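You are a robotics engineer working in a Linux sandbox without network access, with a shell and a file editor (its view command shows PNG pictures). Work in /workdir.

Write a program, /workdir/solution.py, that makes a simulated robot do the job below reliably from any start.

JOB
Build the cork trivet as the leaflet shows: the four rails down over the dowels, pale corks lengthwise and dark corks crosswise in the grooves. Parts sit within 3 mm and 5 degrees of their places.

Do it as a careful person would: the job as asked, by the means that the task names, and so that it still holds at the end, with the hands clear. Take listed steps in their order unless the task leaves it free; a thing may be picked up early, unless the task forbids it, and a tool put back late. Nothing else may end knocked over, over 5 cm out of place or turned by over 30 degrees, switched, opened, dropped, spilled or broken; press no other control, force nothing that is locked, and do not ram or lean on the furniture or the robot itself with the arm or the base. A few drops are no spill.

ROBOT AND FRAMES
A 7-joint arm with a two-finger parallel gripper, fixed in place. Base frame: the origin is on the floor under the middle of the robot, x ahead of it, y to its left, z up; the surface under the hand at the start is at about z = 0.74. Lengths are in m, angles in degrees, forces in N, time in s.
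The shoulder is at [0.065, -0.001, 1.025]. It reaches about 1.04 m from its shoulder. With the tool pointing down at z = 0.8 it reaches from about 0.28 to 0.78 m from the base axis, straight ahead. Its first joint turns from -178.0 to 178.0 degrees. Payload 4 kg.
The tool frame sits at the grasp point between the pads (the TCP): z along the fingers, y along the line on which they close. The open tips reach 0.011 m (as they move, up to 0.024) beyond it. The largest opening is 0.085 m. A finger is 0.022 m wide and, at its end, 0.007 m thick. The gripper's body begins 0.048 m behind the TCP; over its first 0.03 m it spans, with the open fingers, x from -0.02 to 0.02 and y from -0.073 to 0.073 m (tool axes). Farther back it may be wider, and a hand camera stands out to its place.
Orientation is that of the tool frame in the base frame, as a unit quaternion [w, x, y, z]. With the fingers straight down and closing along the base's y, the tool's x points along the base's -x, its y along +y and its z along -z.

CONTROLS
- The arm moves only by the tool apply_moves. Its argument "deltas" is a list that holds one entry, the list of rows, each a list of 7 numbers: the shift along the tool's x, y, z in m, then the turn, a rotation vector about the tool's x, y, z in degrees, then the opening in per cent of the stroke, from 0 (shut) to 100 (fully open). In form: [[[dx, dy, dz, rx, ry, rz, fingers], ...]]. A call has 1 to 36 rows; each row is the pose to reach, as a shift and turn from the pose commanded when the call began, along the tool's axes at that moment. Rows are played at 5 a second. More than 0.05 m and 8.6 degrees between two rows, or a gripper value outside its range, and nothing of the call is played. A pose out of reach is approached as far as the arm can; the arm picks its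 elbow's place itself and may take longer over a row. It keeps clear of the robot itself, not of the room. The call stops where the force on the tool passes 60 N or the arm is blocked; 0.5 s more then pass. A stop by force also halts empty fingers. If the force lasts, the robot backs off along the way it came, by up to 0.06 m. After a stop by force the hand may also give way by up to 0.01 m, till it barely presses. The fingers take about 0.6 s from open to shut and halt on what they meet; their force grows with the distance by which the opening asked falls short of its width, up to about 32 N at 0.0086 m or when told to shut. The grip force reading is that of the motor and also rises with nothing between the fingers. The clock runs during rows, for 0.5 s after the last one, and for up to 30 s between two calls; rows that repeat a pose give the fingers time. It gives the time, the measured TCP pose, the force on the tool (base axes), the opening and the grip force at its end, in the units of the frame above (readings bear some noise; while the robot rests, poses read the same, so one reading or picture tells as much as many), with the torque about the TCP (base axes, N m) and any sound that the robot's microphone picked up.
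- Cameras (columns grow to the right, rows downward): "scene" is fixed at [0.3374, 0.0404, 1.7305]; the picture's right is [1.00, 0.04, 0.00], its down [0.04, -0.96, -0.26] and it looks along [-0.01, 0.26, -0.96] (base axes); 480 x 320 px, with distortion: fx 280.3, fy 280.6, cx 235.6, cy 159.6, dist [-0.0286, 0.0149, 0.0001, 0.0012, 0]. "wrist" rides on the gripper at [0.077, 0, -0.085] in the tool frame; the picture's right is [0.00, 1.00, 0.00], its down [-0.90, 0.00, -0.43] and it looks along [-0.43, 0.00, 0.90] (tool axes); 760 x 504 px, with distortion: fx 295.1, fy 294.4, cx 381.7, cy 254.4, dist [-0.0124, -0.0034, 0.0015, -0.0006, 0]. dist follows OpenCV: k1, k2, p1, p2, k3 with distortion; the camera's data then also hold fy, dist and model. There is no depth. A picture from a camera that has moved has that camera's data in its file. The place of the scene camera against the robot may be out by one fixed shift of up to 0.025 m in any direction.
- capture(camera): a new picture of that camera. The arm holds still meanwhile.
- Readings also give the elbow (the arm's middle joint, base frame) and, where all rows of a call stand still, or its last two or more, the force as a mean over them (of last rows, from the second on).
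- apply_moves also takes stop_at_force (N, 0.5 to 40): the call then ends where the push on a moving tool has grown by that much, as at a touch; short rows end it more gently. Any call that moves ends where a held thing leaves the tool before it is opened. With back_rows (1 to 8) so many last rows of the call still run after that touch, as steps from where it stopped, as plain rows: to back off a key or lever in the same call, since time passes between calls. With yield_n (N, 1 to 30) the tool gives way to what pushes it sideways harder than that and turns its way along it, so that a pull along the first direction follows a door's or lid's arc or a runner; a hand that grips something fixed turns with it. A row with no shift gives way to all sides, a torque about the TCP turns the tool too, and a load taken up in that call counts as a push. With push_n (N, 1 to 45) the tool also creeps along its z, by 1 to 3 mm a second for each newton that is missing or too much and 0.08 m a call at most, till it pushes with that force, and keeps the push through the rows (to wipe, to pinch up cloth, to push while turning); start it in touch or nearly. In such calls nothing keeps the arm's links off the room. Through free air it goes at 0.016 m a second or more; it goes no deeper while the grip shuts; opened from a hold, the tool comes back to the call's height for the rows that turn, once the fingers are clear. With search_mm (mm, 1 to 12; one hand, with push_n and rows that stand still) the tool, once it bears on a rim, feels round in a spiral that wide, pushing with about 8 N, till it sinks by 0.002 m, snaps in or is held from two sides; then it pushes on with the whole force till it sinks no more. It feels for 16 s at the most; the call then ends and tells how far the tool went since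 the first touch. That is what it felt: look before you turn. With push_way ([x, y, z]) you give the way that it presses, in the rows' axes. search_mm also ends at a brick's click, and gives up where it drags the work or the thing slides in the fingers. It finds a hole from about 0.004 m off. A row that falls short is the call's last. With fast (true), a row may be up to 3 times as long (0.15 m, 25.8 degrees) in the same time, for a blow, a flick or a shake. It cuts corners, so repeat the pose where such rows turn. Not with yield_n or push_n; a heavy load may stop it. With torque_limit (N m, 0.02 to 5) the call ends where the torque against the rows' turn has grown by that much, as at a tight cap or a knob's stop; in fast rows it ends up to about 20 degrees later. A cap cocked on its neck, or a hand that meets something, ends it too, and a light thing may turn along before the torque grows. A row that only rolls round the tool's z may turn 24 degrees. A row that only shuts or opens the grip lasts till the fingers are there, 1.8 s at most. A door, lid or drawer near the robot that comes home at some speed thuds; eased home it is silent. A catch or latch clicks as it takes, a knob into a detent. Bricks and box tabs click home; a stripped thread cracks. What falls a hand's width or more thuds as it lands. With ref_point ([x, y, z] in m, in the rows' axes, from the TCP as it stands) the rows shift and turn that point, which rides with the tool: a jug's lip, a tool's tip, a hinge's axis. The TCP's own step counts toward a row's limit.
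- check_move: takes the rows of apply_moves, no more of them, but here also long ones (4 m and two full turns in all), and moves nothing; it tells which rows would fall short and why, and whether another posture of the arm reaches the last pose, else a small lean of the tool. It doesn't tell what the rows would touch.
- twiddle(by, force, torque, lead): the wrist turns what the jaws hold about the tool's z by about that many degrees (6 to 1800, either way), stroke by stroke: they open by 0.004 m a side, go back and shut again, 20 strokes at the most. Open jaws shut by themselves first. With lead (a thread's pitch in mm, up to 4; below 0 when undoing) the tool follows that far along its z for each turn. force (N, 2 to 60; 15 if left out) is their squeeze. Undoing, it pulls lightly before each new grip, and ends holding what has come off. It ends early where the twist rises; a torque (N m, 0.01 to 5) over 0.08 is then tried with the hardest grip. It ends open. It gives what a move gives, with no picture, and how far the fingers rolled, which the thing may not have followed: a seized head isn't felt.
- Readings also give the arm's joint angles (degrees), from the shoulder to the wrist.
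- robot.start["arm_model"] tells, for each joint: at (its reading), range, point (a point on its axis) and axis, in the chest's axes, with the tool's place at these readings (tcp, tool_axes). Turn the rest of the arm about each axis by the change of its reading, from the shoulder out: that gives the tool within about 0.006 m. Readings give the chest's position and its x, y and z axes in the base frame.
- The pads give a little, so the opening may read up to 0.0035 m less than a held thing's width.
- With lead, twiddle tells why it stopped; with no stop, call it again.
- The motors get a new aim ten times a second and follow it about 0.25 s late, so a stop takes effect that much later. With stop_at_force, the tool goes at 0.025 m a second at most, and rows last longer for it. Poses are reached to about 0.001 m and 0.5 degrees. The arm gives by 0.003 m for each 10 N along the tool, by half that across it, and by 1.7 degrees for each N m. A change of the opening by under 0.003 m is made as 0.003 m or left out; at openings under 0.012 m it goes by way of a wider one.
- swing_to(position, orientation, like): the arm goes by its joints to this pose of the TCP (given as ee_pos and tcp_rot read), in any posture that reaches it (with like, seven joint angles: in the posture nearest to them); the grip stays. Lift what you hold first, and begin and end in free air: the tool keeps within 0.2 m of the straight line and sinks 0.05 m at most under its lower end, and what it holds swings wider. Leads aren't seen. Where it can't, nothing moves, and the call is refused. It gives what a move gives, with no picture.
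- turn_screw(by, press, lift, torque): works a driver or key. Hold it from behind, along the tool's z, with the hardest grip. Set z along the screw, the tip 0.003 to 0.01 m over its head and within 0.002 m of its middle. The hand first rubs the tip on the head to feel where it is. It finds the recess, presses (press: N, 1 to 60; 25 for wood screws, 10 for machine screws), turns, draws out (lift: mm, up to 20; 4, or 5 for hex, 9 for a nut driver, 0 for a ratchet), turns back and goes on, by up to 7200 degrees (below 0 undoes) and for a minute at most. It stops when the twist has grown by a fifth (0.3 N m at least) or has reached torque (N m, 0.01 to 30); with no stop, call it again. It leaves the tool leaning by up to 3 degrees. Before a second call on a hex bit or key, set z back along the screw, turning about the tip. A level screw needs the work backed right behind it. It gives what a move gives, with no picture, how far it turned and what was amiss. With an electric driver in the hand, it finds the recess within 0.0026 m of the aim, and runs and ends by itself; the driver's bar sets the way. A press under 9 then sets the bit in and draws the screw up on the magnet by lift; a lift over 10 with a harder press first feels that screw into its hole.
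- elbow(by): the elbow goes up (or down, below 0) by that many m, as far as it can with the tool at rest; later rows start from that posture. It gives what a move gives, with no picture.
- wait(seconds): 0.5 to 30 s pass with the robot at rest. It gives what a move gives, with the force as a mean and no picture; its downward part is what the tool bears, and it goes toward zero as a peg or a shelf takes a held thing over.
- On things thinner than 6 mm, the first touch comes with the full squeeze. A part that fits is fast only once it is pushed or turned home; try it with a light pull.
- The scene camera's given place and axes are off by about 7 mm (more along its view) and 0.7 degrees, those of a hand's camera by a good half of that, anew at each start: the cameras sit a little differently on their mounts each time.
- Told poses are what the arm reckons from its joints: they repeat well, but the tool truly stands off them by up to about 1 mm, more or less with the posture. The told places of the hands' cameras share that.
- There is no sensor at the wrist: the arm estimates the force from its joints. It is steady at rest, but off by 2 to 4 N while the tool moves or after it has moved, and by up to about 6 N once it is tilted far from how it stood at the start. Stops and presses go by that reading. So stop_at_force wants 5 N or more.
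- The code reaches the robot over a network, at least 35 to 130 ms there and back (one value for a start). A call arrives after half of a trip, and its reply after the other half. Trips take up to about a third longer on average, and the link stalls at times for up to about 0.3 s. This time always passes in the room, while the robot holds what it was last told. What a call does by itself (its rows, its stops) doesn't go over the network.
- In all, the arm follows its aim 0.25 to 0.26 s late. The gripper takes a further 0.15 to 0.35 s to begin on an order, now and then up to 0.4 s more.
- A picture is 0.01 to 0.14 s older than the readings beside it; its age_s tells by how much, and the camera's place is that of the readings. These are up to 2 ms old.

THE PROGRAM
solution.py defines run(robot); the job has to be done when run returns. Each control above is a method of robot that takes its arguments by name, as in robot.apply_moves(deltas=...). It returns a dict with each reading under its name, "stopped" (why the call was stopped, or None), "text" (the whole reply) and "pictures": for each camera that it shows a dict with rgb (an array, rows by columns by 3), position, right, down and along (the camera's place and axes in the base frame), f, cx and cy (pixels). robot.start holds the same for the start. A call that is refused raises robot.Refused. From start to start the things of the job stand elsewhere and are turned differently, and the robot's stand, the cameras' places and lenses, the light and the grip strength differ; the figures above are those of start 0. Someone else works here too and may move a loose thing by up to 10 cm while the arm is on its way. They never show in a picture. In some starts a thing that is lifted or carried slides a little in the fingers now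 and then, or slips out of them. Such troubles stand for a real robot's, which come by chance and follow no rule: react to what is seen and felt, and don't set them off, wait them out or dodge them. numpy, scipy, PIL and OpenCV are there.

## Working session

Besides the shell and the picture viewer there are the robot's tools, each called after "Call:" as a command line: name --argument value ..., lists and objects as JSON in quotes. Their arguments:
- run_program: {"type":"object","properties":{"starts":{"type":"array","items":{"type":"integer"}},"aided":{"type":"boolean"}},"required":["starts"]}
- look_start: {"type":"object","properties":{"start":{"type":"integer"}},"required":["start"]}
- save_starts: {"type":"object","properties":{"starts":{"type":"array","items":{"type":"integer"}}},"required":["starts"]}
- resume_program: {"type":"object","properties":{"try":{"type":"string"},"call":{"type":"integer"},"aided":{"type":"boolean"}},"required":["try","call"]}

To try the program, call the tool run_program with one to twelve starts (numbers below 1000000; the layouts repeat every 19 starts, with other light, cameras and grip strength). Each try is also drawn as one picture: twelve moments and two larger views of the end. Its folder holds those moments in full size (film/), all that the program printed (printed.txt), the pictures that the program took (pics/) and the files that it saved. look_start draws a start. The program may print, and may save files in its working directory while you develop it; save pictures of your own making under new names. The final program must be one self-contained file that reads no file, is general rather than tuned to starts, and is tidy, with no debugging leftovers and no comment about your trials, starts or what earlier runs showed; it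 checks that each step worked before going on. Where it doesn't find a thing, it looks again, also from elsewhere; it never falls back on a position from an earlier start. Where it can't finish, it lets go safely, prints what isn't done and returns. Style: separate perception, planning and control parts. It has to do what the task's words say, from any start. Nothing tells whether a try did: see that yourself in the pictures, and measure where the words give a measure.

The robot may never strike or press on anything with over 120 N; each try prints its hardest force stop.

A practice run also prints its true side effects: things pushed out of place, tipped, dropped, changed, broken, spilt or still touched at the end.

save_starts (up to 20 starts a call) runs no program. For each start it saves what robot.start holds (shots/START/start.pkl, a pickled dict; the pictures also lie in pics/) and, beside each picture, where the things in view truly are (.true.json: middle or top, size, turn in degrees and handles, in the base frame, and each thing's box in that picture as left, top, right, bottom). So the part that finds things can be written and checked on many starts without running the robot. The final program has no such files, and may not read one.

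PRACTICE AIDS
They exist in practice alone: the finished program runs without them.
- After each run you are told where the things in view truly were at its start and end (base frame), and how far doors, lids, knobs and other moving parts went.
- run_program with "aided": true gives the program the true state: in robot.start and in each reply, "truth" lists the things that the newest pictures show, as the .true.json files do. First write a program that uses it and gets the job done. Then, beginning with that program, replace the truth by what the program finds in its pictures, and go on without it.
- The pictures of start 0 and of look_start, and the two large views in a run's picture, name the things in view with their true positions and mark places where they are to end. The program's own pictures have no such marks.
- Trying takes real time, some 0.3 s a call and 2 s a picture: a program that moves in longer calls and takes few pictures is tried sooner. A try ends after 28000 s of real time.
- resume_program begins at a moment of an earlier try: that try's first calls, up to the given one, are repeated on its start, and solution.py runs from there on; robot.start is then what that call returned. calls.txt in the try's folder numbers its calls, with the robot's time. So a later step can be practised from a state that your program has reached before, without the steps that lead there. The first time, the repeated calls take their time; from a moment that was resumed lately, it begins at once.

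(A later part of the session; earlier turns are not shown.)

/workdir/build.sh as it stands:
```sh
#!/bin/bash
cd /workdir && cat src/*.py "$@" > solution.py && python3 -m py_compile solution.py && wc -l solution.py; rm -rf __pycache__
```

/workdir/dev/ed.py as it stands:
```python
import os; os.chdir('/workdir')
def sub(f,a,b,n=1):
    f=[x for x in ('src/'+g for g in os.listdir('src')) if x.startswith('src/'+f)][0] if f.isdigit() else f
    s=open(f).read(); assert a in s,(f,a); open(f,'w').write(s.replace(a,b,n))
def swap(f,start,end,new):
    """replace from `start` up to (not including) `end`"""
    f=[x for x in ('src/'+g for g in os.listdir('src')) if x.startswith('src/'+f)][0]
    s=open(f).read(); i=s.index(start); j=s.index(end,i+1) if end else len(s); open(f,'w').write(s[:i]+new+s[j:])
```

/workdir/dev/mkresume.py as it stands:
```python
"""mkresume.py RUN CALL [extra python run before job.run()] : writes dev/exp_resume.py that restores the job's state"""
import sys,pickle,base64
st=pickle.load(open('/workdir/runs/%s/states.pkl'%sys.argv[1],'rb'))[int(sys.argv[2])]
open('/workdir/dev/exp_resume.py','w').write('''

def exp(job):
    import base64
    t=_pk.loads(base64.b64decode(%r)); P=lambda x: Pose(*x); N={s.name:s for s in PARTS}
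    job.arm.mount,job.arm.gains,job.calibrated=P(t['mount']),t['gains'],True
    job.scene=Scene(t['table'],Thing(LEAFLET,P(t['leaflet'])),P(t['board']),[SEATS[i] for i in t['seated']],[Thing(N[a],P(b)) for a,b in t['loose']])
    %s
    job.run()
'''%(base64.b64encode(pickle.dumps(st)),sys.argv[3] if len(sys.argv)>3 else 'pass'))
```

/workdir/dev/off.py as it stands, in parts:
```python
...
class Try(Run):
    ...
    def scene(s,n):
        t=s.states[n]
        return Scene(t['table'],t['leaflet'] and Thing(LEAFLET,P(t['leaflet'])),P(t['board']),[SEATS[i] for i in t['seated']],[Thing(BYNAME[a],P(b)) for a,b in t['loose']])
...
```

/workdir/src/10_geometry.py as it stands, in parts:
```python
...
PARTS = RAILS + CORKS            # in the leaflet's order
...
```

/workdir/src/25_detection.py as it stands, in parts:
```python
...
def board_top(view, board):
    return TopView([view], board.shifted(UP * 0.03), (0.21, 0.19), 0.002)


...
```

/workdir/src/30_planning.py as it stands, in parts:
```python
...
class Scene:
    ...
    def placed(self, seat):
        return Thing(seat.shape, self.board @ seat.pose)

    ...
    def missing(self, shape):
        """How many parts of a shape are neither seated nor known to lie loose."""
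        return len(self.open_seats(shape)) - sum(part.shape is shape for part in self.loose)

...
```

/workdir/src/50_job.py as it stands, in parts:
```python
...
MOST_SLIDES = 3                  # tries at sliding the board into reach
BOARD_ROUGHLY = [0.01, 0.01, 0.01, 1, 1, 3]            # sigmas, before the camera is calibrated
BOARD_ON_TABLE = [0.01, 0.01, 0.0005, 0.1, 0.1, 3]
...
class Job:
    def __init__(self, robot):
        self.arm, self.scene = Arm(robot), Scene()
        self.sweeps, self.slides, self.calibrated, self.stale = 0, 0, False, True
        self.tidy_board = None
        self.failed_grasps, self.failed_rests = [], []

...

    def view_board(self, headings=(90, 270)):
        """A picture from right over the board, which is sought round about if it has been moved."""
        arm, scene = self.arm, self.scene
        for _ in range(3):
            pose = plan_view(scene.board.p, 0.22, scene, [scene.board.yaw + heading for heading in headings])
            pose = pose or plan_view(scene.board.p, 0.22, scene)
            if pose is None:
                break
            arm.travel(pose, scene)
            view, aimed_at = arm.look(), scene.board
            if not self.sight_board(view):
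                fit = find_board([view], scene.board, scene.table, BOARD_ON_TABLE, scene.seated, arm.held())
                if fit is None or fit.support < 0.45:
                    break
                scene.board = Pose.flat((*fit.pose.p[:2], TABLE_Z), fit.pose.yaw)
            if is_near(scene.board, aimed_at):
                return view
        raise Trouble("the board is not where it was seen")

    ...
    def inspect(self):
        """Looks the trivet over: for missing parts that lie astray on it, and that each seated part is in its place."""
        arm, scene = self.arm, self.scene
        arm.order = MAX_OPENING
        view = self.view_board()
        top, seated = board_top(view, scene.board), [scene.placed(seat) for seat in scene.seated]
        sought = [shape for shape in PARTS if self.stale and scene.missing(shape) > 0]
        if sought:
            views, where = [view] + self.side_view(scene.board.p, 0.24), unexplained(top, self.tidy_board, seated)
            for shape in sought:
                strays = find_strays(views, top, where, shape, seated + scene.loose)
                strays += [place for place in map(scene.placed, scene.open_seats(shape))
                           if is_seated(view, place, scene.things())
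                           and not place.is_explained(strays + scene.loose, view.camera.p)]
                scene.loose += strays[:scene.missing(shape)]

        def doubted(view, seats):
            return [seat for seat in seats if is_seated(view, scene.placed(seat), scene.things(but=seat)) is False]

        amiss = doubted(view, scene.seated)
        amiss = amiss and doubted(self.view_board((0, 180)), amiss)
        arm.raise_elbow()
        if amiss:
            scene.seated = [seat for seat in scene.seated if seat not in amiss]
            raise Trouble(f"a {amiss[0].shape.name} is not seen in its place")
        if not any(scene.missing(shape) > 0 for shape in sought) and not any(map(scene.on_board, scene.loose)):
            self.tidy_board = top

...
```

View /workdir/v/a.png

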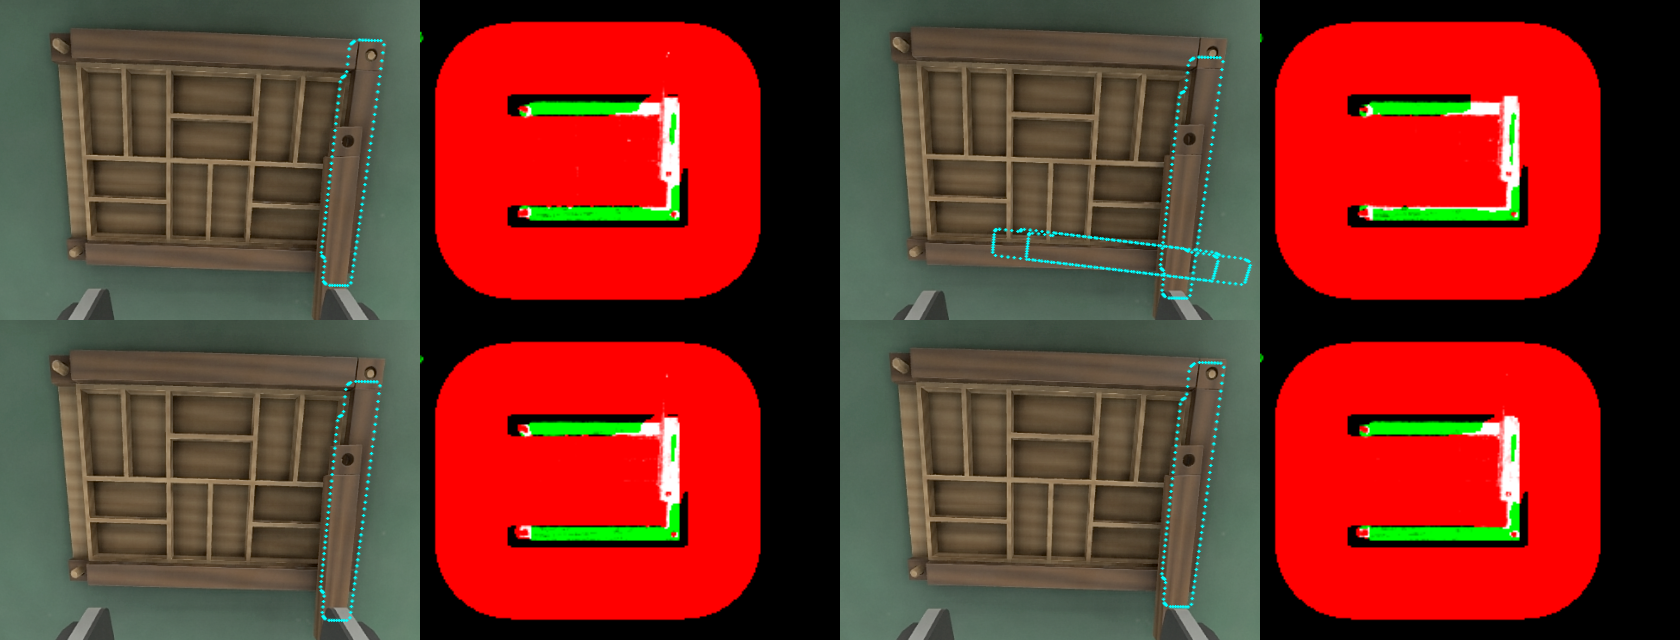

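```bash
cd /workdir && cat > /tmp/e.py <<'EOF'
exec(open('/workdir/dev/ed.py').read())
sub('50','''    def view_board(self, headings=(90, 270)):''','''    def view_board(self, heading=90):''')
sub('50','''[scene.board.yaw + heading for heading in headings])''','''[scene.board.yaw + heading + half for half in (0, 180)])''')
sub('50','''        view = self.view_board()
        top, seated = board_top(view, scene.board), [scene.placed(seat) for seat in scene.seated]
        sought = [shape for shape in PARTS if self.stale and scene.missing(shape) > 0]
''','''        sought = [shape for shape in PARTS if self.stale and scene.missing(shape) > 0]
        heading = 90 + (SEARCH_TURN * self.vain_searches if sought else 0)
        view = self.view_board(heading)
        top, seated = board_top(view, scene.board), [scene.placed(seat) for seat in scene.seated]
''')
sub('50','''                scene.loose += strays[:scene.missing(shape)]
''','''                scene.loose += strays[:scene.missing(shape)]
        self.vain_searches = self.vain_searches + 1 if any(scene.missing(shape) > 0 for shape in sought) else 0
''')
sub('50','self.view_board((0, 180))','self.view_board(heading - 90)')
sub('50','if not any(scene.missing(shape) > 0 for shape in sought) and not any(map','if not self.vain_searches and not any(map')
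sub('50','''        self.sweeps, self.slides, self.calibrated, self.stale = 0, 0, False, True
''','''        self.sweeps = self.slides = self.vain_searches = 0
        self.calibrated, self.stale = False, True
''')
sub('50','''BOARD_ROUGHLY =''','''SEARCH_TURN = 70                 # how far round the board the camera goes after each vain search for a part
BOARD_ROUGHLY =''')
EOF
python3 /tmp/e.py && grep -n "def inspect" -A32 src/50_job.py && python3 dev/mkresume.py 046_start208 203 "job.vain_searches=1; job.sweeps=4" && ./build.sh dev/hooks.py dev/exp_resume.py && sed -n 200,206p runs/046_start208/calls.txt
```

```text
187:    def inspect(self):
188-        """Looks the trivet over: for missing parts that lie astray on it, and that each seated part is in its place."""
189-        arm, scene = self.arm, self.scene
190-        arm.order = MAX_OPENING
191-        sought = [shape for shape in PARTS if self.stale and scene.missing(shape) > 0]
192-        heading = 90 + (SEARCH_TURN * self.vain_searches if sought else 0)
193-        view = self.view_board(heading)
194-        top, seated = board_top(view, scene.board), [scene.placed(seat) for seat in scene.seated]
195-        if sought:
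196-            views, where = [view] + self.side_view(scene.board.p, 0.24), unexplained(top, self.tidy_board, seated)
197-            for shape in sought:
198-                strays = find_strays(views, top, where, shape, seated + scene.loose)
199-                strays += [place for place in map(scene.placed, scene.open_seats(shape))
200-                           if is_seated(view, place, scene.things())
201-                           and not place.is_explained(strays + scene.loose, view.camera.p)]
202-                scene.loose += strays[:scene.missing(shape)]
203-        self.vain_searches = self.vain_searches + 1 if any(scene.missing(shape) > 0 for shape in sought) else 0
204-
205-        def doubted(view, seats):
206-            return [seat for seat in seats if is_seated(view, scene.placed(seat), scene.things(but=seat)) is False]
207-
208-        amiss = doubted(view, scene.seated)
209-        amiss = amiss and doubted(self.view_board(heading - 90), amiss)
210-        arm.raise_elbow()
211-        if amiss:
212-            scene.seated = [seat for seat in scene.seated if seat not in amiss]
213-            raise Trouble(f"a {amiss[0].shape.name} is not seen in its place")
214-        if not self.vain_searches and not any(map(scene.on_board, scene.loose)):
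215-            self.tidy_board = top
216-
217-    def sight_part(self, part):
218-        """Measures a loose part from where the hand is, and from the side too unless it plainly lies as was thought."""
219-        views = [self.arm.look()]
1967 solution.py
200 370.9 s apply_moves
201 371.0 s capture
202 373.6 s apply_moves
203 373.6 s capture
204 377.1 s elbow
205 380.6 s apply_moves
206 380.6 s capture
```

Call:
resume_program --try "046_start208" --call 204 --aided true

```text
start 208: the program ran to its end; ended at 821 s after 256 calls; force stops 0; side effects: none; picture: runs/047_start208/film.png
truly, at the start (base frame, m): trivet board middle [0.445, 0.441, 0.752], turned -45.0 degrees; pale trivet cork middle [0.091, 0.578, 0.756], turned 54.0 degrees; pale trivet cork middle [0.122, 0.626, 0.756], turned 57.0 degrees; pale trivet cork middle [0.153, 0.674, 0.756], turned 60.0 degrees; pale trivet cork middle [0.162, 0.532, 0.756], turned 54.0 degrees; pale trivet cork middle [0.193, 0.579, 0.756], turned 57.0 degrees; pale trivet cork middle [0.224, 0.627, 0.756], turned 60.0 degrees; dark trivet cork middle [0.677, 0.269, 0.756], turned 135.0 degrees; dark trivet cork middle [0.719, 0.231, 0.756], turned 138.0 degrees; dark trivet cork middle [0.762, 0.193, 0.756], turned 141.0 degrees; dark trivet cork middle [0.734, 0.333, 0.756], turned 135.0 degrees; dark trivet cork middle [0.776, 0.294, 0.756], turned 138.0 degrees; dark trivet cork middle [0.819, 0.256, 0.756], turned 141.0 degrees; long frame rail middle [0.328, 0.366, 0.748], turned 148.0 degrees; long frame rail middle [0.578, 0.147, 0.748], turned 164.0 degrees; short frame rail middle [0.377, 0.56, 0.748], turned 48.0 degrees
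truly, at the end (base frame, m): trivet board middle [0.466, 0.469, 0.752], turned -45.0 degrees; pale trivet cork middle [0.397, 0.478, 0.76], turned 45.0 degrees; pale trivet cork middle [0.417, 0.498, 0.76], turned 45.0 degrees; pale trivet cork middle [0.476, 0.478, 0.76], turned 45.0 degrees; pale trivet cork middle [0.494, 0.499, 0.76], turned 45.0 degrees; pale trivet cork middle [0.476, 0.401, 0.76], turned 45.0 degrees; pale trivet cork middle [0.495, 0.421, 0.76], turned 45.0 degrees; dark trivet cork middle [0.435, 0.538, 0.76], turned -45.0 degrees; dark trivet cork middle [0.436, 0.459, 0.76], turned 135.0 degrees; dark trivet cork middle [0.515, 0.459, 0.76], turned 135.0 degrees; dark trivet cork middle [0.455, 0.517, 0.76], turned -45.0 degrees; dark trivet cork middle [0.456, 0.441, 0.76], turned -45.0 degrees; dark trivet cork middle [0.534, 0.439, 0.76], turned 135.0 degrees; long frame rail middle [0.512, 0.516, 0.756], turned -45.0 degrees; long frame rail middle [0.42, 0.422, 0.756], turned -45.0 degrees; short frame rail middle [0.533, 0.403, 0.756], turned 46.0 degrees
The trivet is built.
```

Call:
run_program --starts '[1044,1045,1046,1047,1048,1049,1050,1051,1052,1053]'

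```text
start 1044: the program ran to its end; ended at 662 s after 404 calls; force stops 0; side effects: none; picture: runs/048_start1044/film.png
truly, at the start (base frame, m): trivet board middle [0.445, 0.441, 0.752], turned -45.0 degrees; pale trivet cork middle [0.091, 0.578, 0.756], turned 54.0 degrees; pale trivet cork middle [0.122, 0.626, 0.756], turned 57.0 degrees; pale trivet cork middle [0.153, 0.674, 0.756], turned 60.0 degrees; pale trivet cork middle [0.162, 0.532, 0.756], turned 54.0 degrees; pale trivet cork middle [0.193, 0.579, 0.756], turned 57.0 degrees; pale trivet cork middle [0.224, 0.627, 0.756], turned 60.0 degrees; dark trivet cork middle [0.677, 0.269, 0.756], turned 135.0 degrees; dark trivet cork middle [0.719, 0.231, 0.756], turned 138.0 degrees; dark trivet cork middle [0.762, 0.193, 0.756], turned 141.0 degrees; dark trivet cork middle [0.734, 0.333, 0.756], turned 135.0 degrees; dark trivet cork middle [0.776, 0.294, 0.756], turned 138.0 degrees; dark trivet cork middle [0.819, 0.256, 0.756], turned 141.0 degrees; long frame rail middle [0.328, 0.366, 0.748], turned 148.0 degrees; long frame rail middle [0.578, 0.147, 0.748], turned 164.0 degrees; short frame rail middle [0.377, 0.56, 0.748], turned 48.0 degrees
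truly, at the end (base frame, m): trivet board middle [0.445, 0.439, 0.752], turned -45.0 degrees; pale trivet cork middle [0.376, 0.449, 0.76], turned 45.0 degrees; pale trivet cork middle [0.454, 0.45, 0.76], turned 45.0 degrees; pale trivet cork middle [0.396, 0.469, 0.76], turned 45.0 degrees; pale trivet cork middle [0.474, 0.469, 0.76], turned 45.0 degrees; pale trivet cork middle [0.474, 0.391, 0.76], turned 45.0 degrees; pale trivet cork middle [0.456, 0.37, 0.76], turned 45.0 degrees; dark trivet cork middle [0.416, 0.508, 0.76], turned -45.0 degrees; dark trivet cork middle [0.416, 0.43, 0.76], turned -45.0 degrees; dark trivet cork middle [0.435, 0.41, 0.76], turned -45.0 degrees; dark trivet cork middle [0.514, 0.41, 0.76], turned 135.0 degrees; dark trivet cork middle [0.436, 0.489, 0.76], turned -45.0 degrees; dark trivet cork middle [0.494, 0.429, 0.76], turned 135.0 degrees; long frame rail middle [0.492, 0.486, 0.756], turned -45.0 degrees; long frame rail middle [0.399, 0.393, 0.756], turned -45.0 degrees; short frame rail middle [0.512, 0.373, 0.756], turned 45.0 degrees
Trouble: the short rail is not seen square in the fingers.
Trouble: the fingers did not close on the short rail as planned.
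The trivet is built.

start 1045: the program ran to its end; ended at 537 s after 313 calls; force stops 0; side effects: none; picture: runs/048_start1045/film.png
truly, at the start (base frame, m): trivet board middle [0.346, 0.417, 0.752], turned -45.0 degrees; pale trivet cork middle [-0.012, 0.553, 0.756], turned 60.0 degrees; pale trivet cork middle [0.014, 0.604, 0.756], turned 63.0 degrees; pale trivet cork middle [0.039, 0.655, 0.756], turned 66.0 degrees; pale trivet cork middle [0.064, 0.515, 0.756], turned 60.0 degrees; pale trivet cork middle [0.09, 0.565, 0.756], turned 63.0 degrees; pale trivet cork middle [0.115, 0.616, 0.756], turned 66.0 degrees; dark trivet cork middle [0.419, 0.136, 0.756], turned 148.0 degrees; dark trivet cork middle [0.469, 0.109, 0.756], turned 151.0 degrees; dark trivet cork middle [0.519, 0.081, 0.756], turned 154.0 degrees; dark trivet cork middle [0.461, 0.211, 0.756], turned 148.0 degrees; dark trivet cork middle [0.511, 0.183, 0.756], turned 151.0 degrees; dark trivet cork middle [0.56, 0.155, 0.756], turned 154.0 degrees; long frame rail middle [0.231, 0.279, 0.748], turned -33.0 degrees; long frame rail middle [0.256, 0.355, 0.748], turned -42.0 degrees; short frame rail middle [0.307, 0.585, 0.748], turned 62.0 degrees
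truly, at the end (base frame, m): trivet board middle [0.346, 0.417, 0.752], turned -45.0 degrees; pale trivet cork middle [0.355, 0.428, 0.76], turned 45.0 degrees; pale trivet cork middle [0.296, 0.447, 0.76], turned 45.0 degrees; pale trivet cork middle [0.276, 0.427, 0.76], turned 45.0 degrees; pale trivet cork middle [0.355, 0.349, 0.76], turned 45.0 degrees; pale trivet cork middle [0.375, 0.368, 0.76], turned 45.0 degrees; pale trivet cork middle [0.374, 0.448, 0.76], turned 46.0 degrees; dark trivet cork middle [0.315, 0.407, 0.76], turned -45.0 degrees; dark trivet cork middle [0.336, 0.387, 0.76], turned 135.0 degrees; dark trivet cork middle [0.415, 0.388, 0.76], turned -45.0 degrees; dark trivet cork middle [0.316, 0.487, 0.76], turned -45.0 degrees; dark trivet cork middle [0.336, 0.467, 0.76], turned -45.0 degrees; dark trivet cork middle [0.395, 0.408, 0.76], turned -45.0 degrees; long frame rail middle [0.3, 0.371, 0.756], turned -45.0 degrees; long frame rail middle [0.392, 0.464, 0.756], turned -45.0 degrees; short frame rail middle [0.413, 0.352, 0.756], turned 45.0 degrees
The trivet is built.

start 1046: the program ran to its end; ended at 552 s after 323 calls; force stops 0; side effects: none; picture: runs/048_start1046/film.png
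truly, at the start (base frame, m): trivet board middle [0.341, 0.436, 0.752], turned -35.0 degrees; pale trivet cork middle [0.094, 0.651, 0.756], turned 68.0 degrees; pale trivet cork middle [0.112, 0.705, 0.756], turned 71.0 degrees; pale trivet cork middle [0.131, 0.759, 0.756], turned 74.0 degrees; pale trivet cork middle [0.174, 0.624, 0.756], turned 68.0 degrees; pale trivet cork middle [0.193, 0.678, 0.756], turned 71.0 degrees; pale trivet cork middle [0.211, 0.732, 0.756], turned 74.0 degrees; dark trivet cork middle [0.573, 0.262, 0.756], turned 140.0 degrees; dark trivet cork middle [0.619, 0.227, 0.756], turned 143.0 degrees; dark trivet cork middle [0.664, 0.192, 0.756], turned 146.0 degrees; dark trivet cork middle [0.625, 0.329, 0.756], turned 140.0 degrees; dark trivet cork middle [0.67, 0.295, 0.756], turned 143.0 degrees; dark trivet cork middle [0.716, 0.26, 0.756], turned 146.0 degrees; long frame rail middle [0.232, 0.334, 0.748], turned -49.0 degrees; long frame rail middle [0.482, 0.345, 0.748], turned 60.0 degrees; short frame rail middle [0.412, 0.626, 0.748], turned -34.0 degrees
truly, at the end (base frame, m): trivet board middle [0.34, 0.436, 0.752], turned -35.0 degrees; pale trivet cork middle [0.364, 0.47, 0.76], turned 55.0 degrees; pale trivet cork middle [0.271, 0.435, 0.76], turned -125.0 degrees; pale trivet cork middle [0.286, 0.458, 0.76], turned -125.0 degrees; pale trivet cork middle [0.362, 0.37, 0.76], turned 55.0 degrees; pale trivet cork middle [0.377, 0.393, 0.76], turned 55.0 degrees; pale trivet cork middle [0.348, 0.447, 0.76], turned 55.0 degrees; dark trivet cork middle [0.301, 0.5, 0.76], turned -36.0 degrees; dark trivet cork middle [0.313, 0.423, 0.76], turned -35.0 degrees; dark trivet cork middle [0.391, 0.436,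 0.76], turned 145.0 degrees; dark trivet cork middle [0.323, 0.484, 0.76], turned -35.0 degrees; dark trivet cork middle [0.336, 0.406, 0.76], turned -35.0 degrees; dark trivet cork middle [0.414, 0.419, 0.76], turned 145.0 degrees; long frame rail middle [0.378, 0.49, 0.756], turned -35.0 degrees; long frame rail middle [0.303, 0.383, 0.756], turned 144.0 degrees; short frame rail middle [0.264, 0.49, 0.756], turned -126.0 degrees
The trivet is built.

start 1047: the program ran to its end; ended at 531 s after 329 calls; force stops 0; side effects: none; picture: runs/048_start1047/film.png
truly, at the start (base frame, m): trivet board middle [0.424, -0.135, 0.752], turned -81.0 degrees; pale trivet cork middle [0.373, 0.208, 0.756], turned 7.0 degrees; pale trivet cork middle [0.429, 0.218, 0.756], turned 10.0 degrees; pale trivet cork middle [0.486, 0.228, 0.756], turned 13.0 degrees; pale trivet cork middle [0.388, 0.125, 0.756], turned 7.0 degrees; pale trivet cork middle [0.444, 0.134, 0.756], turned 10.0 degrees; pale trivet cork middle [0.5, 0.144, 0.756], turned 13.0 degrees; dark trivet cork middle [0.373, -0.445, 0.756], turned 97.0 degrees; dark trivet cork middle [0.382, -0.501, 0.756], turned 100.0 degrees; dark trivet cork middle [0.392, -0.557, 0.756], turned 103.0 degrees; dark trivet cork middle [0.456, -0.431, 0.756], turned 97.0 degrees; dark trivet cork middle [0.466, -0.487, 0.756], turned 100.0 degrees; dark trivet cork middle [0.476, -0.543, 0.756], turned 103.0 degrees; long frame rail middle [0.278, -0.245, 0.748], turned 76.0 degrees; long frame rail middle [0.244, 0.038, 0.748], turned 103.0 degrees; short frame rail middle [0.462, 0.002, 0.748], turned -1.0 degrees
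truly, at the end (base frame, m): trivet board middle [0.424, -0.136, 0.752], turned -81.0 degrees; pale trivet cork middle [0.375, -0.088, 0.76], turned 8.0 degrees; pale trivet cork middle [0.465, -0.13, 0.76], turned 9.0 degrees; pale trivet cork middle [0.402, -0.083, 0.76], turned 9.0 degrees; pale trivet cork middle [0.391, -0.198, 0.76], turned 9.0 degrees; pale trivet cork middle [0.419, -0.192, 0.76], turned 9.0 degrees; pale trivet cork middle [0.438, -0.134, 0.76], turned 9.0 degrees; dark trivet cork middle [0.445, -0.09, 0.76], turned -81.0 degrees; dark trivet cork middle [0.399, -0.153, 0.76], turned 99.0 degrees; dark trivet cork middle [0.462, -0.2, 0.76], turned 99.0 degrees; dark trivet cork middle [0.441, -0.062, 0.76], turned 99.0 degrees; dark trivet cork middle [0.395, -0.126, 0.76], turned -81.0 degrees; dark trivet cork middle [0.459, -0.172, 0.76], turned -81.0 degrees; long frame rail middle [0.489, -0.126, 0.756], turned 99.0 degrees; long frame rail middle [0.36, -0.146, 0.756], turned 99.0 degrees; short frame rail middle [0.438, -0.228, 0.756], turned 9.0 degrees
The trivet is built.

start 1048: the program ran to its end; ended at 547 s after 343 calls; force stops 0; side effects: none; picture: runs/048_start1048/film.png
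truly, at the start (base frame, m): trivet board middle [0.431, -0.015, 0.752], turned -97.0 degrees; pale trivet cork middle [0.368, 0.338, 0.756], turned -6.0 degrees; pale trivet cork middle [0.425, 0.335, 0.756], turned -3.0 degrees; pale trivet cork middle [0.482, 0.332, 0.756], turned 0.0 degrees; pale trivet cork middle [0.364, 0.253, 0.756], turned -6.0 degrees; pale trivet cork middle [0.421, 0.25, 0.756], turned -3.0 degrees; pale trivet cork middle [0.478, 0.247, 0.756], turned 0.0 degrees; dark trivet cork middle [0.373, -0.269, 0.756], turned 60.0 degrees; dark trivet cork middle [0.347, -0.319, 0.756], turned 63.0 degrees; dark trivet cork middle [0.321, -0.37, 0.756], turned 66.0 degrees; dark trivet cork middle [0.449, -0.308, 0.756], turned 60.0 degrees; dark trivet cork middle [0.423, -0.358, 0.756], turned 63.0 degrees; dark trivet cork middle [0.397, -0.409, 0.756], turned 66.0 degrees; long frame rail middle [0.243, -0.006, 0.748], turned -80.0 degrees; long frame rail middle [0.305, 0.013, 0.748], turned -84.0 degrees; short frame rail middle [0.441, 0.135, 0.748], turned 6.0 degrees
truly, at the end (base frame, m): trivet board middle [0.431, -0.015, 0.752], turned -96.0 degrees; pale trivet cork middle [0.423, 0.042, 0.76], turned -6.0 degrees; pale trivet cork middle [0.395, 0.045, 0.76], turned -6.0 degrees; pale trivet cork middle [0.444, -0.017, 0.76], turned -6.0 degrees; pale trivet cork middle [0.383, -0.066, 0.76], turned -6.0 degrees; pale trivet cork middle [0.41, -0.07, 0.76], turned -6.0 degrees; pale trivet cork middle [0.472, -0.02, 0.76], turned -6.0 degrees; dark trivet cork middle [0.466, 0.051, 0.76], turned -96.0 degrees; dark trivet cork middle [0.405, 0.002, 0.76], turned -96.0 degrees; dark trivet cork middle [0.453, -0.059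, 0.76], turned -96.0 degrees; dark trivet cork middle [0.463, 0.024, 0.76], turned -96.0 degrees; dark trivet cork middle [0.402, -0.025, 0.76], turned -96.0 degrees; dark trivet cork middle [0.451, -0.087, 0.76], turned 84.0 degrees; long frame rail middle [0.365, -0.008, 0.756], turned 84.0 degrees; long frame rail middle [0.496, -0.022, 0.756], turned 84.0 degrees; short frame rail middle [0.42, -0.108, 0.756], turned -6.0 degrees
The trivet is built.

start 1049: the program ran to its end; ended at 601 s after 342 calls; force stops 0; side effects: none; picture: runs/048_start1049/film.png
truly, at the start (base frame, m): trivet board middle [0.372, 0.356, 0.752], turned 38.0 degrees; pale trivet cork middle [0.084, 0.561, 0.756], turned 36.0 degrees; pale trivet cork middle [0.128, 0.597, 0.756], turned 39.0 degrees; pale trivet cork middle [0.173, 0.633, 0.756], turned 42.0 degrees; pale trivet cork middle [0.137, 0.495, 0.756], turned 36.0 degrees; pale trivet cork middle [0.181, 0.531, 0.756], turned 39.0 degrees; pale trivet cork middle [0.226, 0.566, 0.756], turned 42.0 degrees; dark trivet cork middle [0.503, 0.047, 0.756], turned 130.0 degrees; dark trivet cork middle [0.542, 0.005, 0.756], turned 133.0 degrees; dark trivet cork middle [0.581, -0.037, 0.756], turned 136.0 degrees; dark trivet cork middle [0.566, 0.105, 0.756], turned 130.0 degrees; dark trivet cork middle [0.604, 0.063, 0.756], turned 133.0 degrees; dark trivet cork middle [0.643, 0.021, 0.756], turned 136.0 degrees; long frame rail middle [0.251, 0.281, 0.748], turned -49.0 degrees; long frame rail middle [0.607, 0.275, 0.748], turned 101.0 degrees; short frame rail middle [0.306, 0.497, 0.748], turned 39.0 degrees
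truly, at the end (base frame, m): trivet board middle [0.373, 0.355, 0.752], turned 38.0 degrees; pale trivet cork middle [0.348, 0.388, 0.76], turned 128.0 degrees; pale trivet cork middle [0.338, 0.31, 0.76], turned 128.0 degrees; pale trivet cork middle [0.365, 0.366, 0.76], turned 128.0 degrees; pale trivet cork middle [0.426, 0.379, 0.76], turned 128.0 degrees; pale trivet cork middle [0.443, 0.357, 0.76], turned 128.0 degrees; pale trivet cork middle [0.355, 0.288, 0.76], turned 128.0 degrees; dark trivet cork middle [0.389, 0.403, 0.76], turned -142.0 degrees; dark trivet cork middle [0.324, 0.35, 0.76], turned -142.0 degrees; dark trivet cork middle [0.401, 0.342, 0.76], turned -142.0 degrees; dark trivet cork middle [0.41, 0.42, 0.76], turned -142.0 degrees; dark trivet cork middle [0.302, 0.333, 0.76], turned -142.0 degrees; dark trivet cork middle [0.38, 0.324, 0.76], turned -142.0 degrees; long frame rail middle [0.414, 0.304, 0.756], turned -142.0 degrees; long frame rail middle [0.332, 0.407, 0.756], turned 38.0 degrees; short frame rail middle [0.299, 0.297, 0.756], turned 128.0 degrees
Trouble: the fingers did not close on the short rail as planned.
The trivet is built.

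start 1050: the program ran to its end; ended at 633 s after 374 calls; force stops 0; side effects: none; picture: runs/048_start1050/film.png
truly, at the start (base frame, m): trivet board middle [0.427, 0.325, 0.752], turned 43.0 degrees; pale trivet cork middle [0.068, 0.53, 0.756], turned 54.0 degrees; pale trivet cork middle [0.099, 0.578, 0.756], turned 57.0 degrees; pale trivet cork middle [0.13, 0.626, 0.756], turned 60.0 degrees; pale trivet cork middle [0.14, 0.484, 0.756], turned 54.0 degrees; pale trivet cork middle [0.171, 0.532, 0.756], turned 57.0 degrees; pale trivet cork middle [0.202, 0.58, 0.756], turned 60.0 degrees; dark trivet cork middle [0.562, 0.161, 0.756], turned 128.0 degrees; dark trivet cork middle [0.599, 0.118, 0.756], turned 131.0 degrees; dark trivet cork middle [0.637, 0.075, 0.756], turned 134.0 degrees; dark trivet cork middle [0.626, 0.217, 0.756], turned 128.0 degrees; dark trivet cork middle [0.664, 0.174, 0.756], turned 131.0 degrees; dark trivet cork middle [0.701, 0.13, 0.756], turned 134.0 degrees; long frame rail middle [0.302, 0.434, 0.748], turned -167.0 degrees; long frame rail middle [0.393, 0.116, 0.748], turned 129.0 degrees; short frame rail middle [0.25, 0.691, 0.748], turned 134.0 degrees
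truly, at the end (base frame, m): trivet board middle [0.427, 0.325, 0.752], turned 42.0 degrees; pale trivet cork middle [0.417, 0.334, 0.76], turned 132.0 degrees; pale trivet cork middle [0.395, 0.277, 0.76], turned -48.0 degrees; pale trivet cork middle [0.399, 0.356, 0.76], turned 132.0 degrees; pale trivet cork middle [0.477, 0.352, 0.76], turned -47.0 degrees; pale trivet cork middle [0.496, 0.332, 0.76], turned -48.0 degrees; pale trivet cork middle [0.414, 0.257, 0.76], turned -48.0 degrees; dark trivet cork middle [0.46, 0.393, 0.76], turned -138.0 degrees; dark trivet cork middle [0.439, 0.374, 0.76], turned -138.0 degrees; dark trivet cork middle [0.456, 0.314, 0.76], turned -138.0 degrees; dark trivet cork middle [0.357, 0.299, 0.76], turned -138.0 degrees; dark trivet cork middle [0.377, 0.317, 0.76], turned -138.0 degrees; dark trivet cork middle [0.435, 0.295, 0.76], turned -138.0 degrees; long frame rail middle [0.471, 0.276, 0.756], turned -138.0 degrees; long frame rail middle [0.383, 0.373, 0.756], turned -138.0 degrees; short frame rail middle [0.358, 0.262, 0.756], turned -48.0 degrees
Trouble: the short rail is not seen square in the fingers.
The trivet is built.

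start 1051: the program ran to its end; ended at 510 s after 319 calls; force stops 0; side effects: none; picture: runs/048_start1051/film.png
truly, at the start (base frame, m): trivet board middle [0.486, 0.044, 0.752], turned -98.0 degrees; pale trivet cork middle [0.475, 0.44, 0.756], turned -10.0 degrees; pale trivet cork middle [0.532, 0.433, 0.756], turned -7.0 degrees; pale trivet cork middle [0.589, 0.426, 0.756], turned -4.0 degrees; pale trivet cork middle [0.465, 0.356, 0.756], turned -10.0 degrees; pale trivet cork middle [0.522, 0.349, 0.756], turned -7.0 degrees; pale trivet cork middle [0.578, 0.342, 0.756], turned -4.0 degrees; dark trivet cork middle [0.437, -0.223, 0.756], turned 92.0 degrees; dark trivet cork middle [0.442, -0.28, 0.756], turned 95.0 degrees; dark trivet cork middle [0.446, -0.337, 0.756], turned 98.0 degrees; dark trivet cork middle [0.522, -0.216, 0.756], turned 92.0 degrees; dark trivet cork middle [0.526, -0.273, 0.756], turned 95.0 degrees; dark trivet cork middle [0.531, -0.33, 0.756], turned 98.0 degrees; long frame rail middle [0.301, -0.009, 0.748], turned 89.0 degrees; long frame rail middle [0.34, 0.072, 0.748], turned -92.0 degrees; short frame rail middle [0.457, 0.219, 0.748], turned -21.0 degrees
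truly, at the end (base frame, m): trivet board middle [0.485, 0.044, 0.752], turned -98.0 degrees; pale trivet cork middle [0.479, 0.102, 0.76], turned -8.0 degrees; pale trivet cork middle [0.499, 0.042, 0.76], turned -8.0 degrees; pale trivet cork middle [0.451, 0.105, 0.76], turned -8.0 degrees; pale trivet cork middle [0.464, -0.009, 0.76], turned -8.0 degrees; pale trivet cork middle [0.526, 0.039, 0.76], turned -8.0 degrees; pale trivet cork middle [0.436, -0.006, 0.76], turned -8.0 degrees; dark trivet cork middle [0.519, 0.082, 0.76], turned -98.0 degrees; dark trivet cork middle [0.46, 0.062, 0.76], turned -98.0 degrees; dark trivet cork middle [0.508, -0.002, 0.76], turned 82.0 degrees; dark trivet cork middle [0.523, 0.108, 0.76], turned -98.0 degrees; dark trivet cork middle [0.456, 0.034, 0.76], turned -98.0 degrees; dark trivet cork middle [0.503, -0.029, 0.76], turned 82.0 degrees; long frame rail middle [0.42, 0.054, 0.756], turned -98.0 degrees; long frame rail middle [0.551, 0.035, 0.756], turned -98.0 degrees; short frame rail middle [0.472, -0.049, 0.756], turned -8.0 degrees
The trivet is built.

start 1052: the program ran to its end; ended at 665 s after 387 calls; force stops 0; side effects: none; picture: runs/048_start1052/film.png
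truly, at the start (base frame, m): trivet board middle [0.458, 0.046, 0.752], turned 3.0 degrees; pale trivet cork middle [0.316, 0.391, 0.756], turned -25.0 degrees; pale trivet cork middle [0.368, 0.369, 0.756], turned -22.0 degrees; pale trivet cork middle [0.421, 0.348, 0.756], turned -19.0 degrees; pale trivet cork middle [0.283, 0.312, 0.756], turned -25.0 degrees; pale trivet cork middle [0.336, 0.291, 0.756], turned -22.0 degrees; pale trivet cork middle [0.389, 0.269, 0.756], turned -19.0 degrees; dark trivet cork middle [0.287, -0.273, 0.756], turned 88.0 degrees; dark trivet cork middle [0.287, -0.33, 0.756], turned 91.0 degrees; dark trivet cork middle [0.288, -0.387, 0.756], turned 94.0 degrees; dark trivet cork middle [0.372, -0.272, 0.756], turned 88.0 degrees; dark trivet cork middle [0.372, -0.329, 0.756], turned 91.0 degrees; dark trivet cork middle [0.373, -0.386, 0.756], turned 94.0 degrees; long frame rail middle [0.27, -0.021, 0.748], turned -88.0 degrees; long frame rail middle [0.316, -0.056, 0.748], turned -85.0 degrees; short frame rail middle [0.453, 0.169, 0.748], turned -5.0 degrees
truly, at the end (base frame, m): trivet board middle [0.459, 0.044, 0.752], turned 3.0 degrees; pale trivet cork middle [0.458, 0.086, 0.76], turned 93.0 degrees; pale trivet cork middle [0.404, 0.028, 0.76], turned 93.0 degrees; pale trivet cork middle [0.405, 0.0, 0.76], turned -87.0 degrees; pale trivet cork middle [0.459, 0.059, 0.76], turned 93.0 degrees; pale trivet cork middle [0.515, 0.033, 0.76], turned 93.0 degrees; pale trivet cork middle [0.516, 0.006, 0.76], turned -87.0 degrees; dark trivet cork middle [0.527, 0.074, 0.76], turned -177.0 degrees; dark trivet cork middle [0.388, 0.068, 0.76], turned 3.0 degrees; dark trivet cork middle [0.446, 0.016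, 0.76], turned 3.0 degrees; dark trivet cork middle [0.499, 0.074, 0.76], turned -177.0 degrees; dark trivet cork middle [0.416, 0.069, 0.76], turned -177.0 degrees; dark trivet cork middle [0.474, 0.017, 0.76], turned -177.0 degrees; long frame rail middle [0.462, -0.021, 0.756], turned 3.0 degrees; long frame rail middle [0.456, 0.11, 0.756], turned 3.0 degrees; short frame rail middle [0.552, 0.049, 0.756], turned 93.0 degrees
Trouble: the short rail is not seen square in the fingers.
The trivet is built.

start 1053: the program ran to its end; ended at 639 s after 355 calls; force stops 0; side effects: none; picture: runs/048_start1053/film.png
truly, at the start (base frame, m): trivet board middle [0.425, 0.433, 0.752], turned -132.0 degrees; pale trivet cork middle [0.138, 0.685, 0.756], turned 22.0 degrees; pale trivet cork middle [0.19, 0.709, 0.756], turned 25.0 degrees; pale trivet cork middle [0.242, 0.733, 0.756], turned 28.0 degrees; pale trivet cork middle [0.173, 0.608, 0.756], turned 22.0 degrees; pale trivet cork middle [0.225, 0.632, 0.756], turned 25.0 degrees; pale trivet cork middle [0.277, 0.655, 0.756], turned 28.0 degrees; dark trivet cork middle [0.534, 0.151, 0.756], turned 110.0 degrees; dark trivet cork middle [0.557, 0.099, 0.756], turned 113.0 degrees; dark trivet cork middle [0.579, 0.046, 0.756], turned 116.0 degrees; dark trivet cork middle [0.612, 0.185, 0.756], turned 110.0 degrees; dark trivet cork middle [0.635, 0.132, 0.756], turned 113.0 degrees; dark trivet cork middle [0.657, 0.08, 0.756], turned 116.0 degrees; long frame rail middle [0.078, 0.518, 0.748], turned 118.0 degrees; long frame rail middle [0.359, 0.228, 0.748], turned -20.0 degrees; short frame rail middle [0.331, 0.549, 0.748], turned -124.0 degrees
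truly, at the end (base frame, m): trivet board middle [0.424, 0.433, 0.752], turned -132.0 degrees; pale trivet cork middle [0.431, 0.504, 0.76], turned -42.0 degrees; pale trivet cork middle [0.358, 0.421, 0.76], turned -42.0 degrees; pale trivet cork middle [0.378, 0.402, 0.76], turned -42.0 degrees; pale trivet cork middle [0.451, 0.485, 0.76], turned 138.0 degrees; pale trivet cork middle [0.456, 0.407, 0.76], turned -41.0 degrees; pale trivet cork middle [0.436, 0.425, 0.76], turned 138.0 degrees; dark trivet cork middle [0.395, 0.442, 0.76], turned -132.0 degrees; dark trivet cork middle [0.491, 0.466, 0.76], turned -132.0 degrees; dark trivet cork middle [0.418, 0.384, 0.76], turned -132.0 degrees; dark trivet cork middle [0.413, 0.462, 0.76], turned -132.0 degrees; dark trivet cork middle [0.473, 0.446, 0.76], turned -132.0 degrees; dark trivet cork middle [0.399, 0.363, 0.76], turned -132.0 degrees; long frame rail middle [0.474, 0.39, 0.756], turned 48.0 degrees; long frame rail middle [0.375, 0.477, 0.756], turned 48.0 degrees; short frame rail middle [0.362, 0.364, 0.756], turned -42.0 degrees
Trouble: the long rail slipped out of the fingers.
The trivet is built.
```

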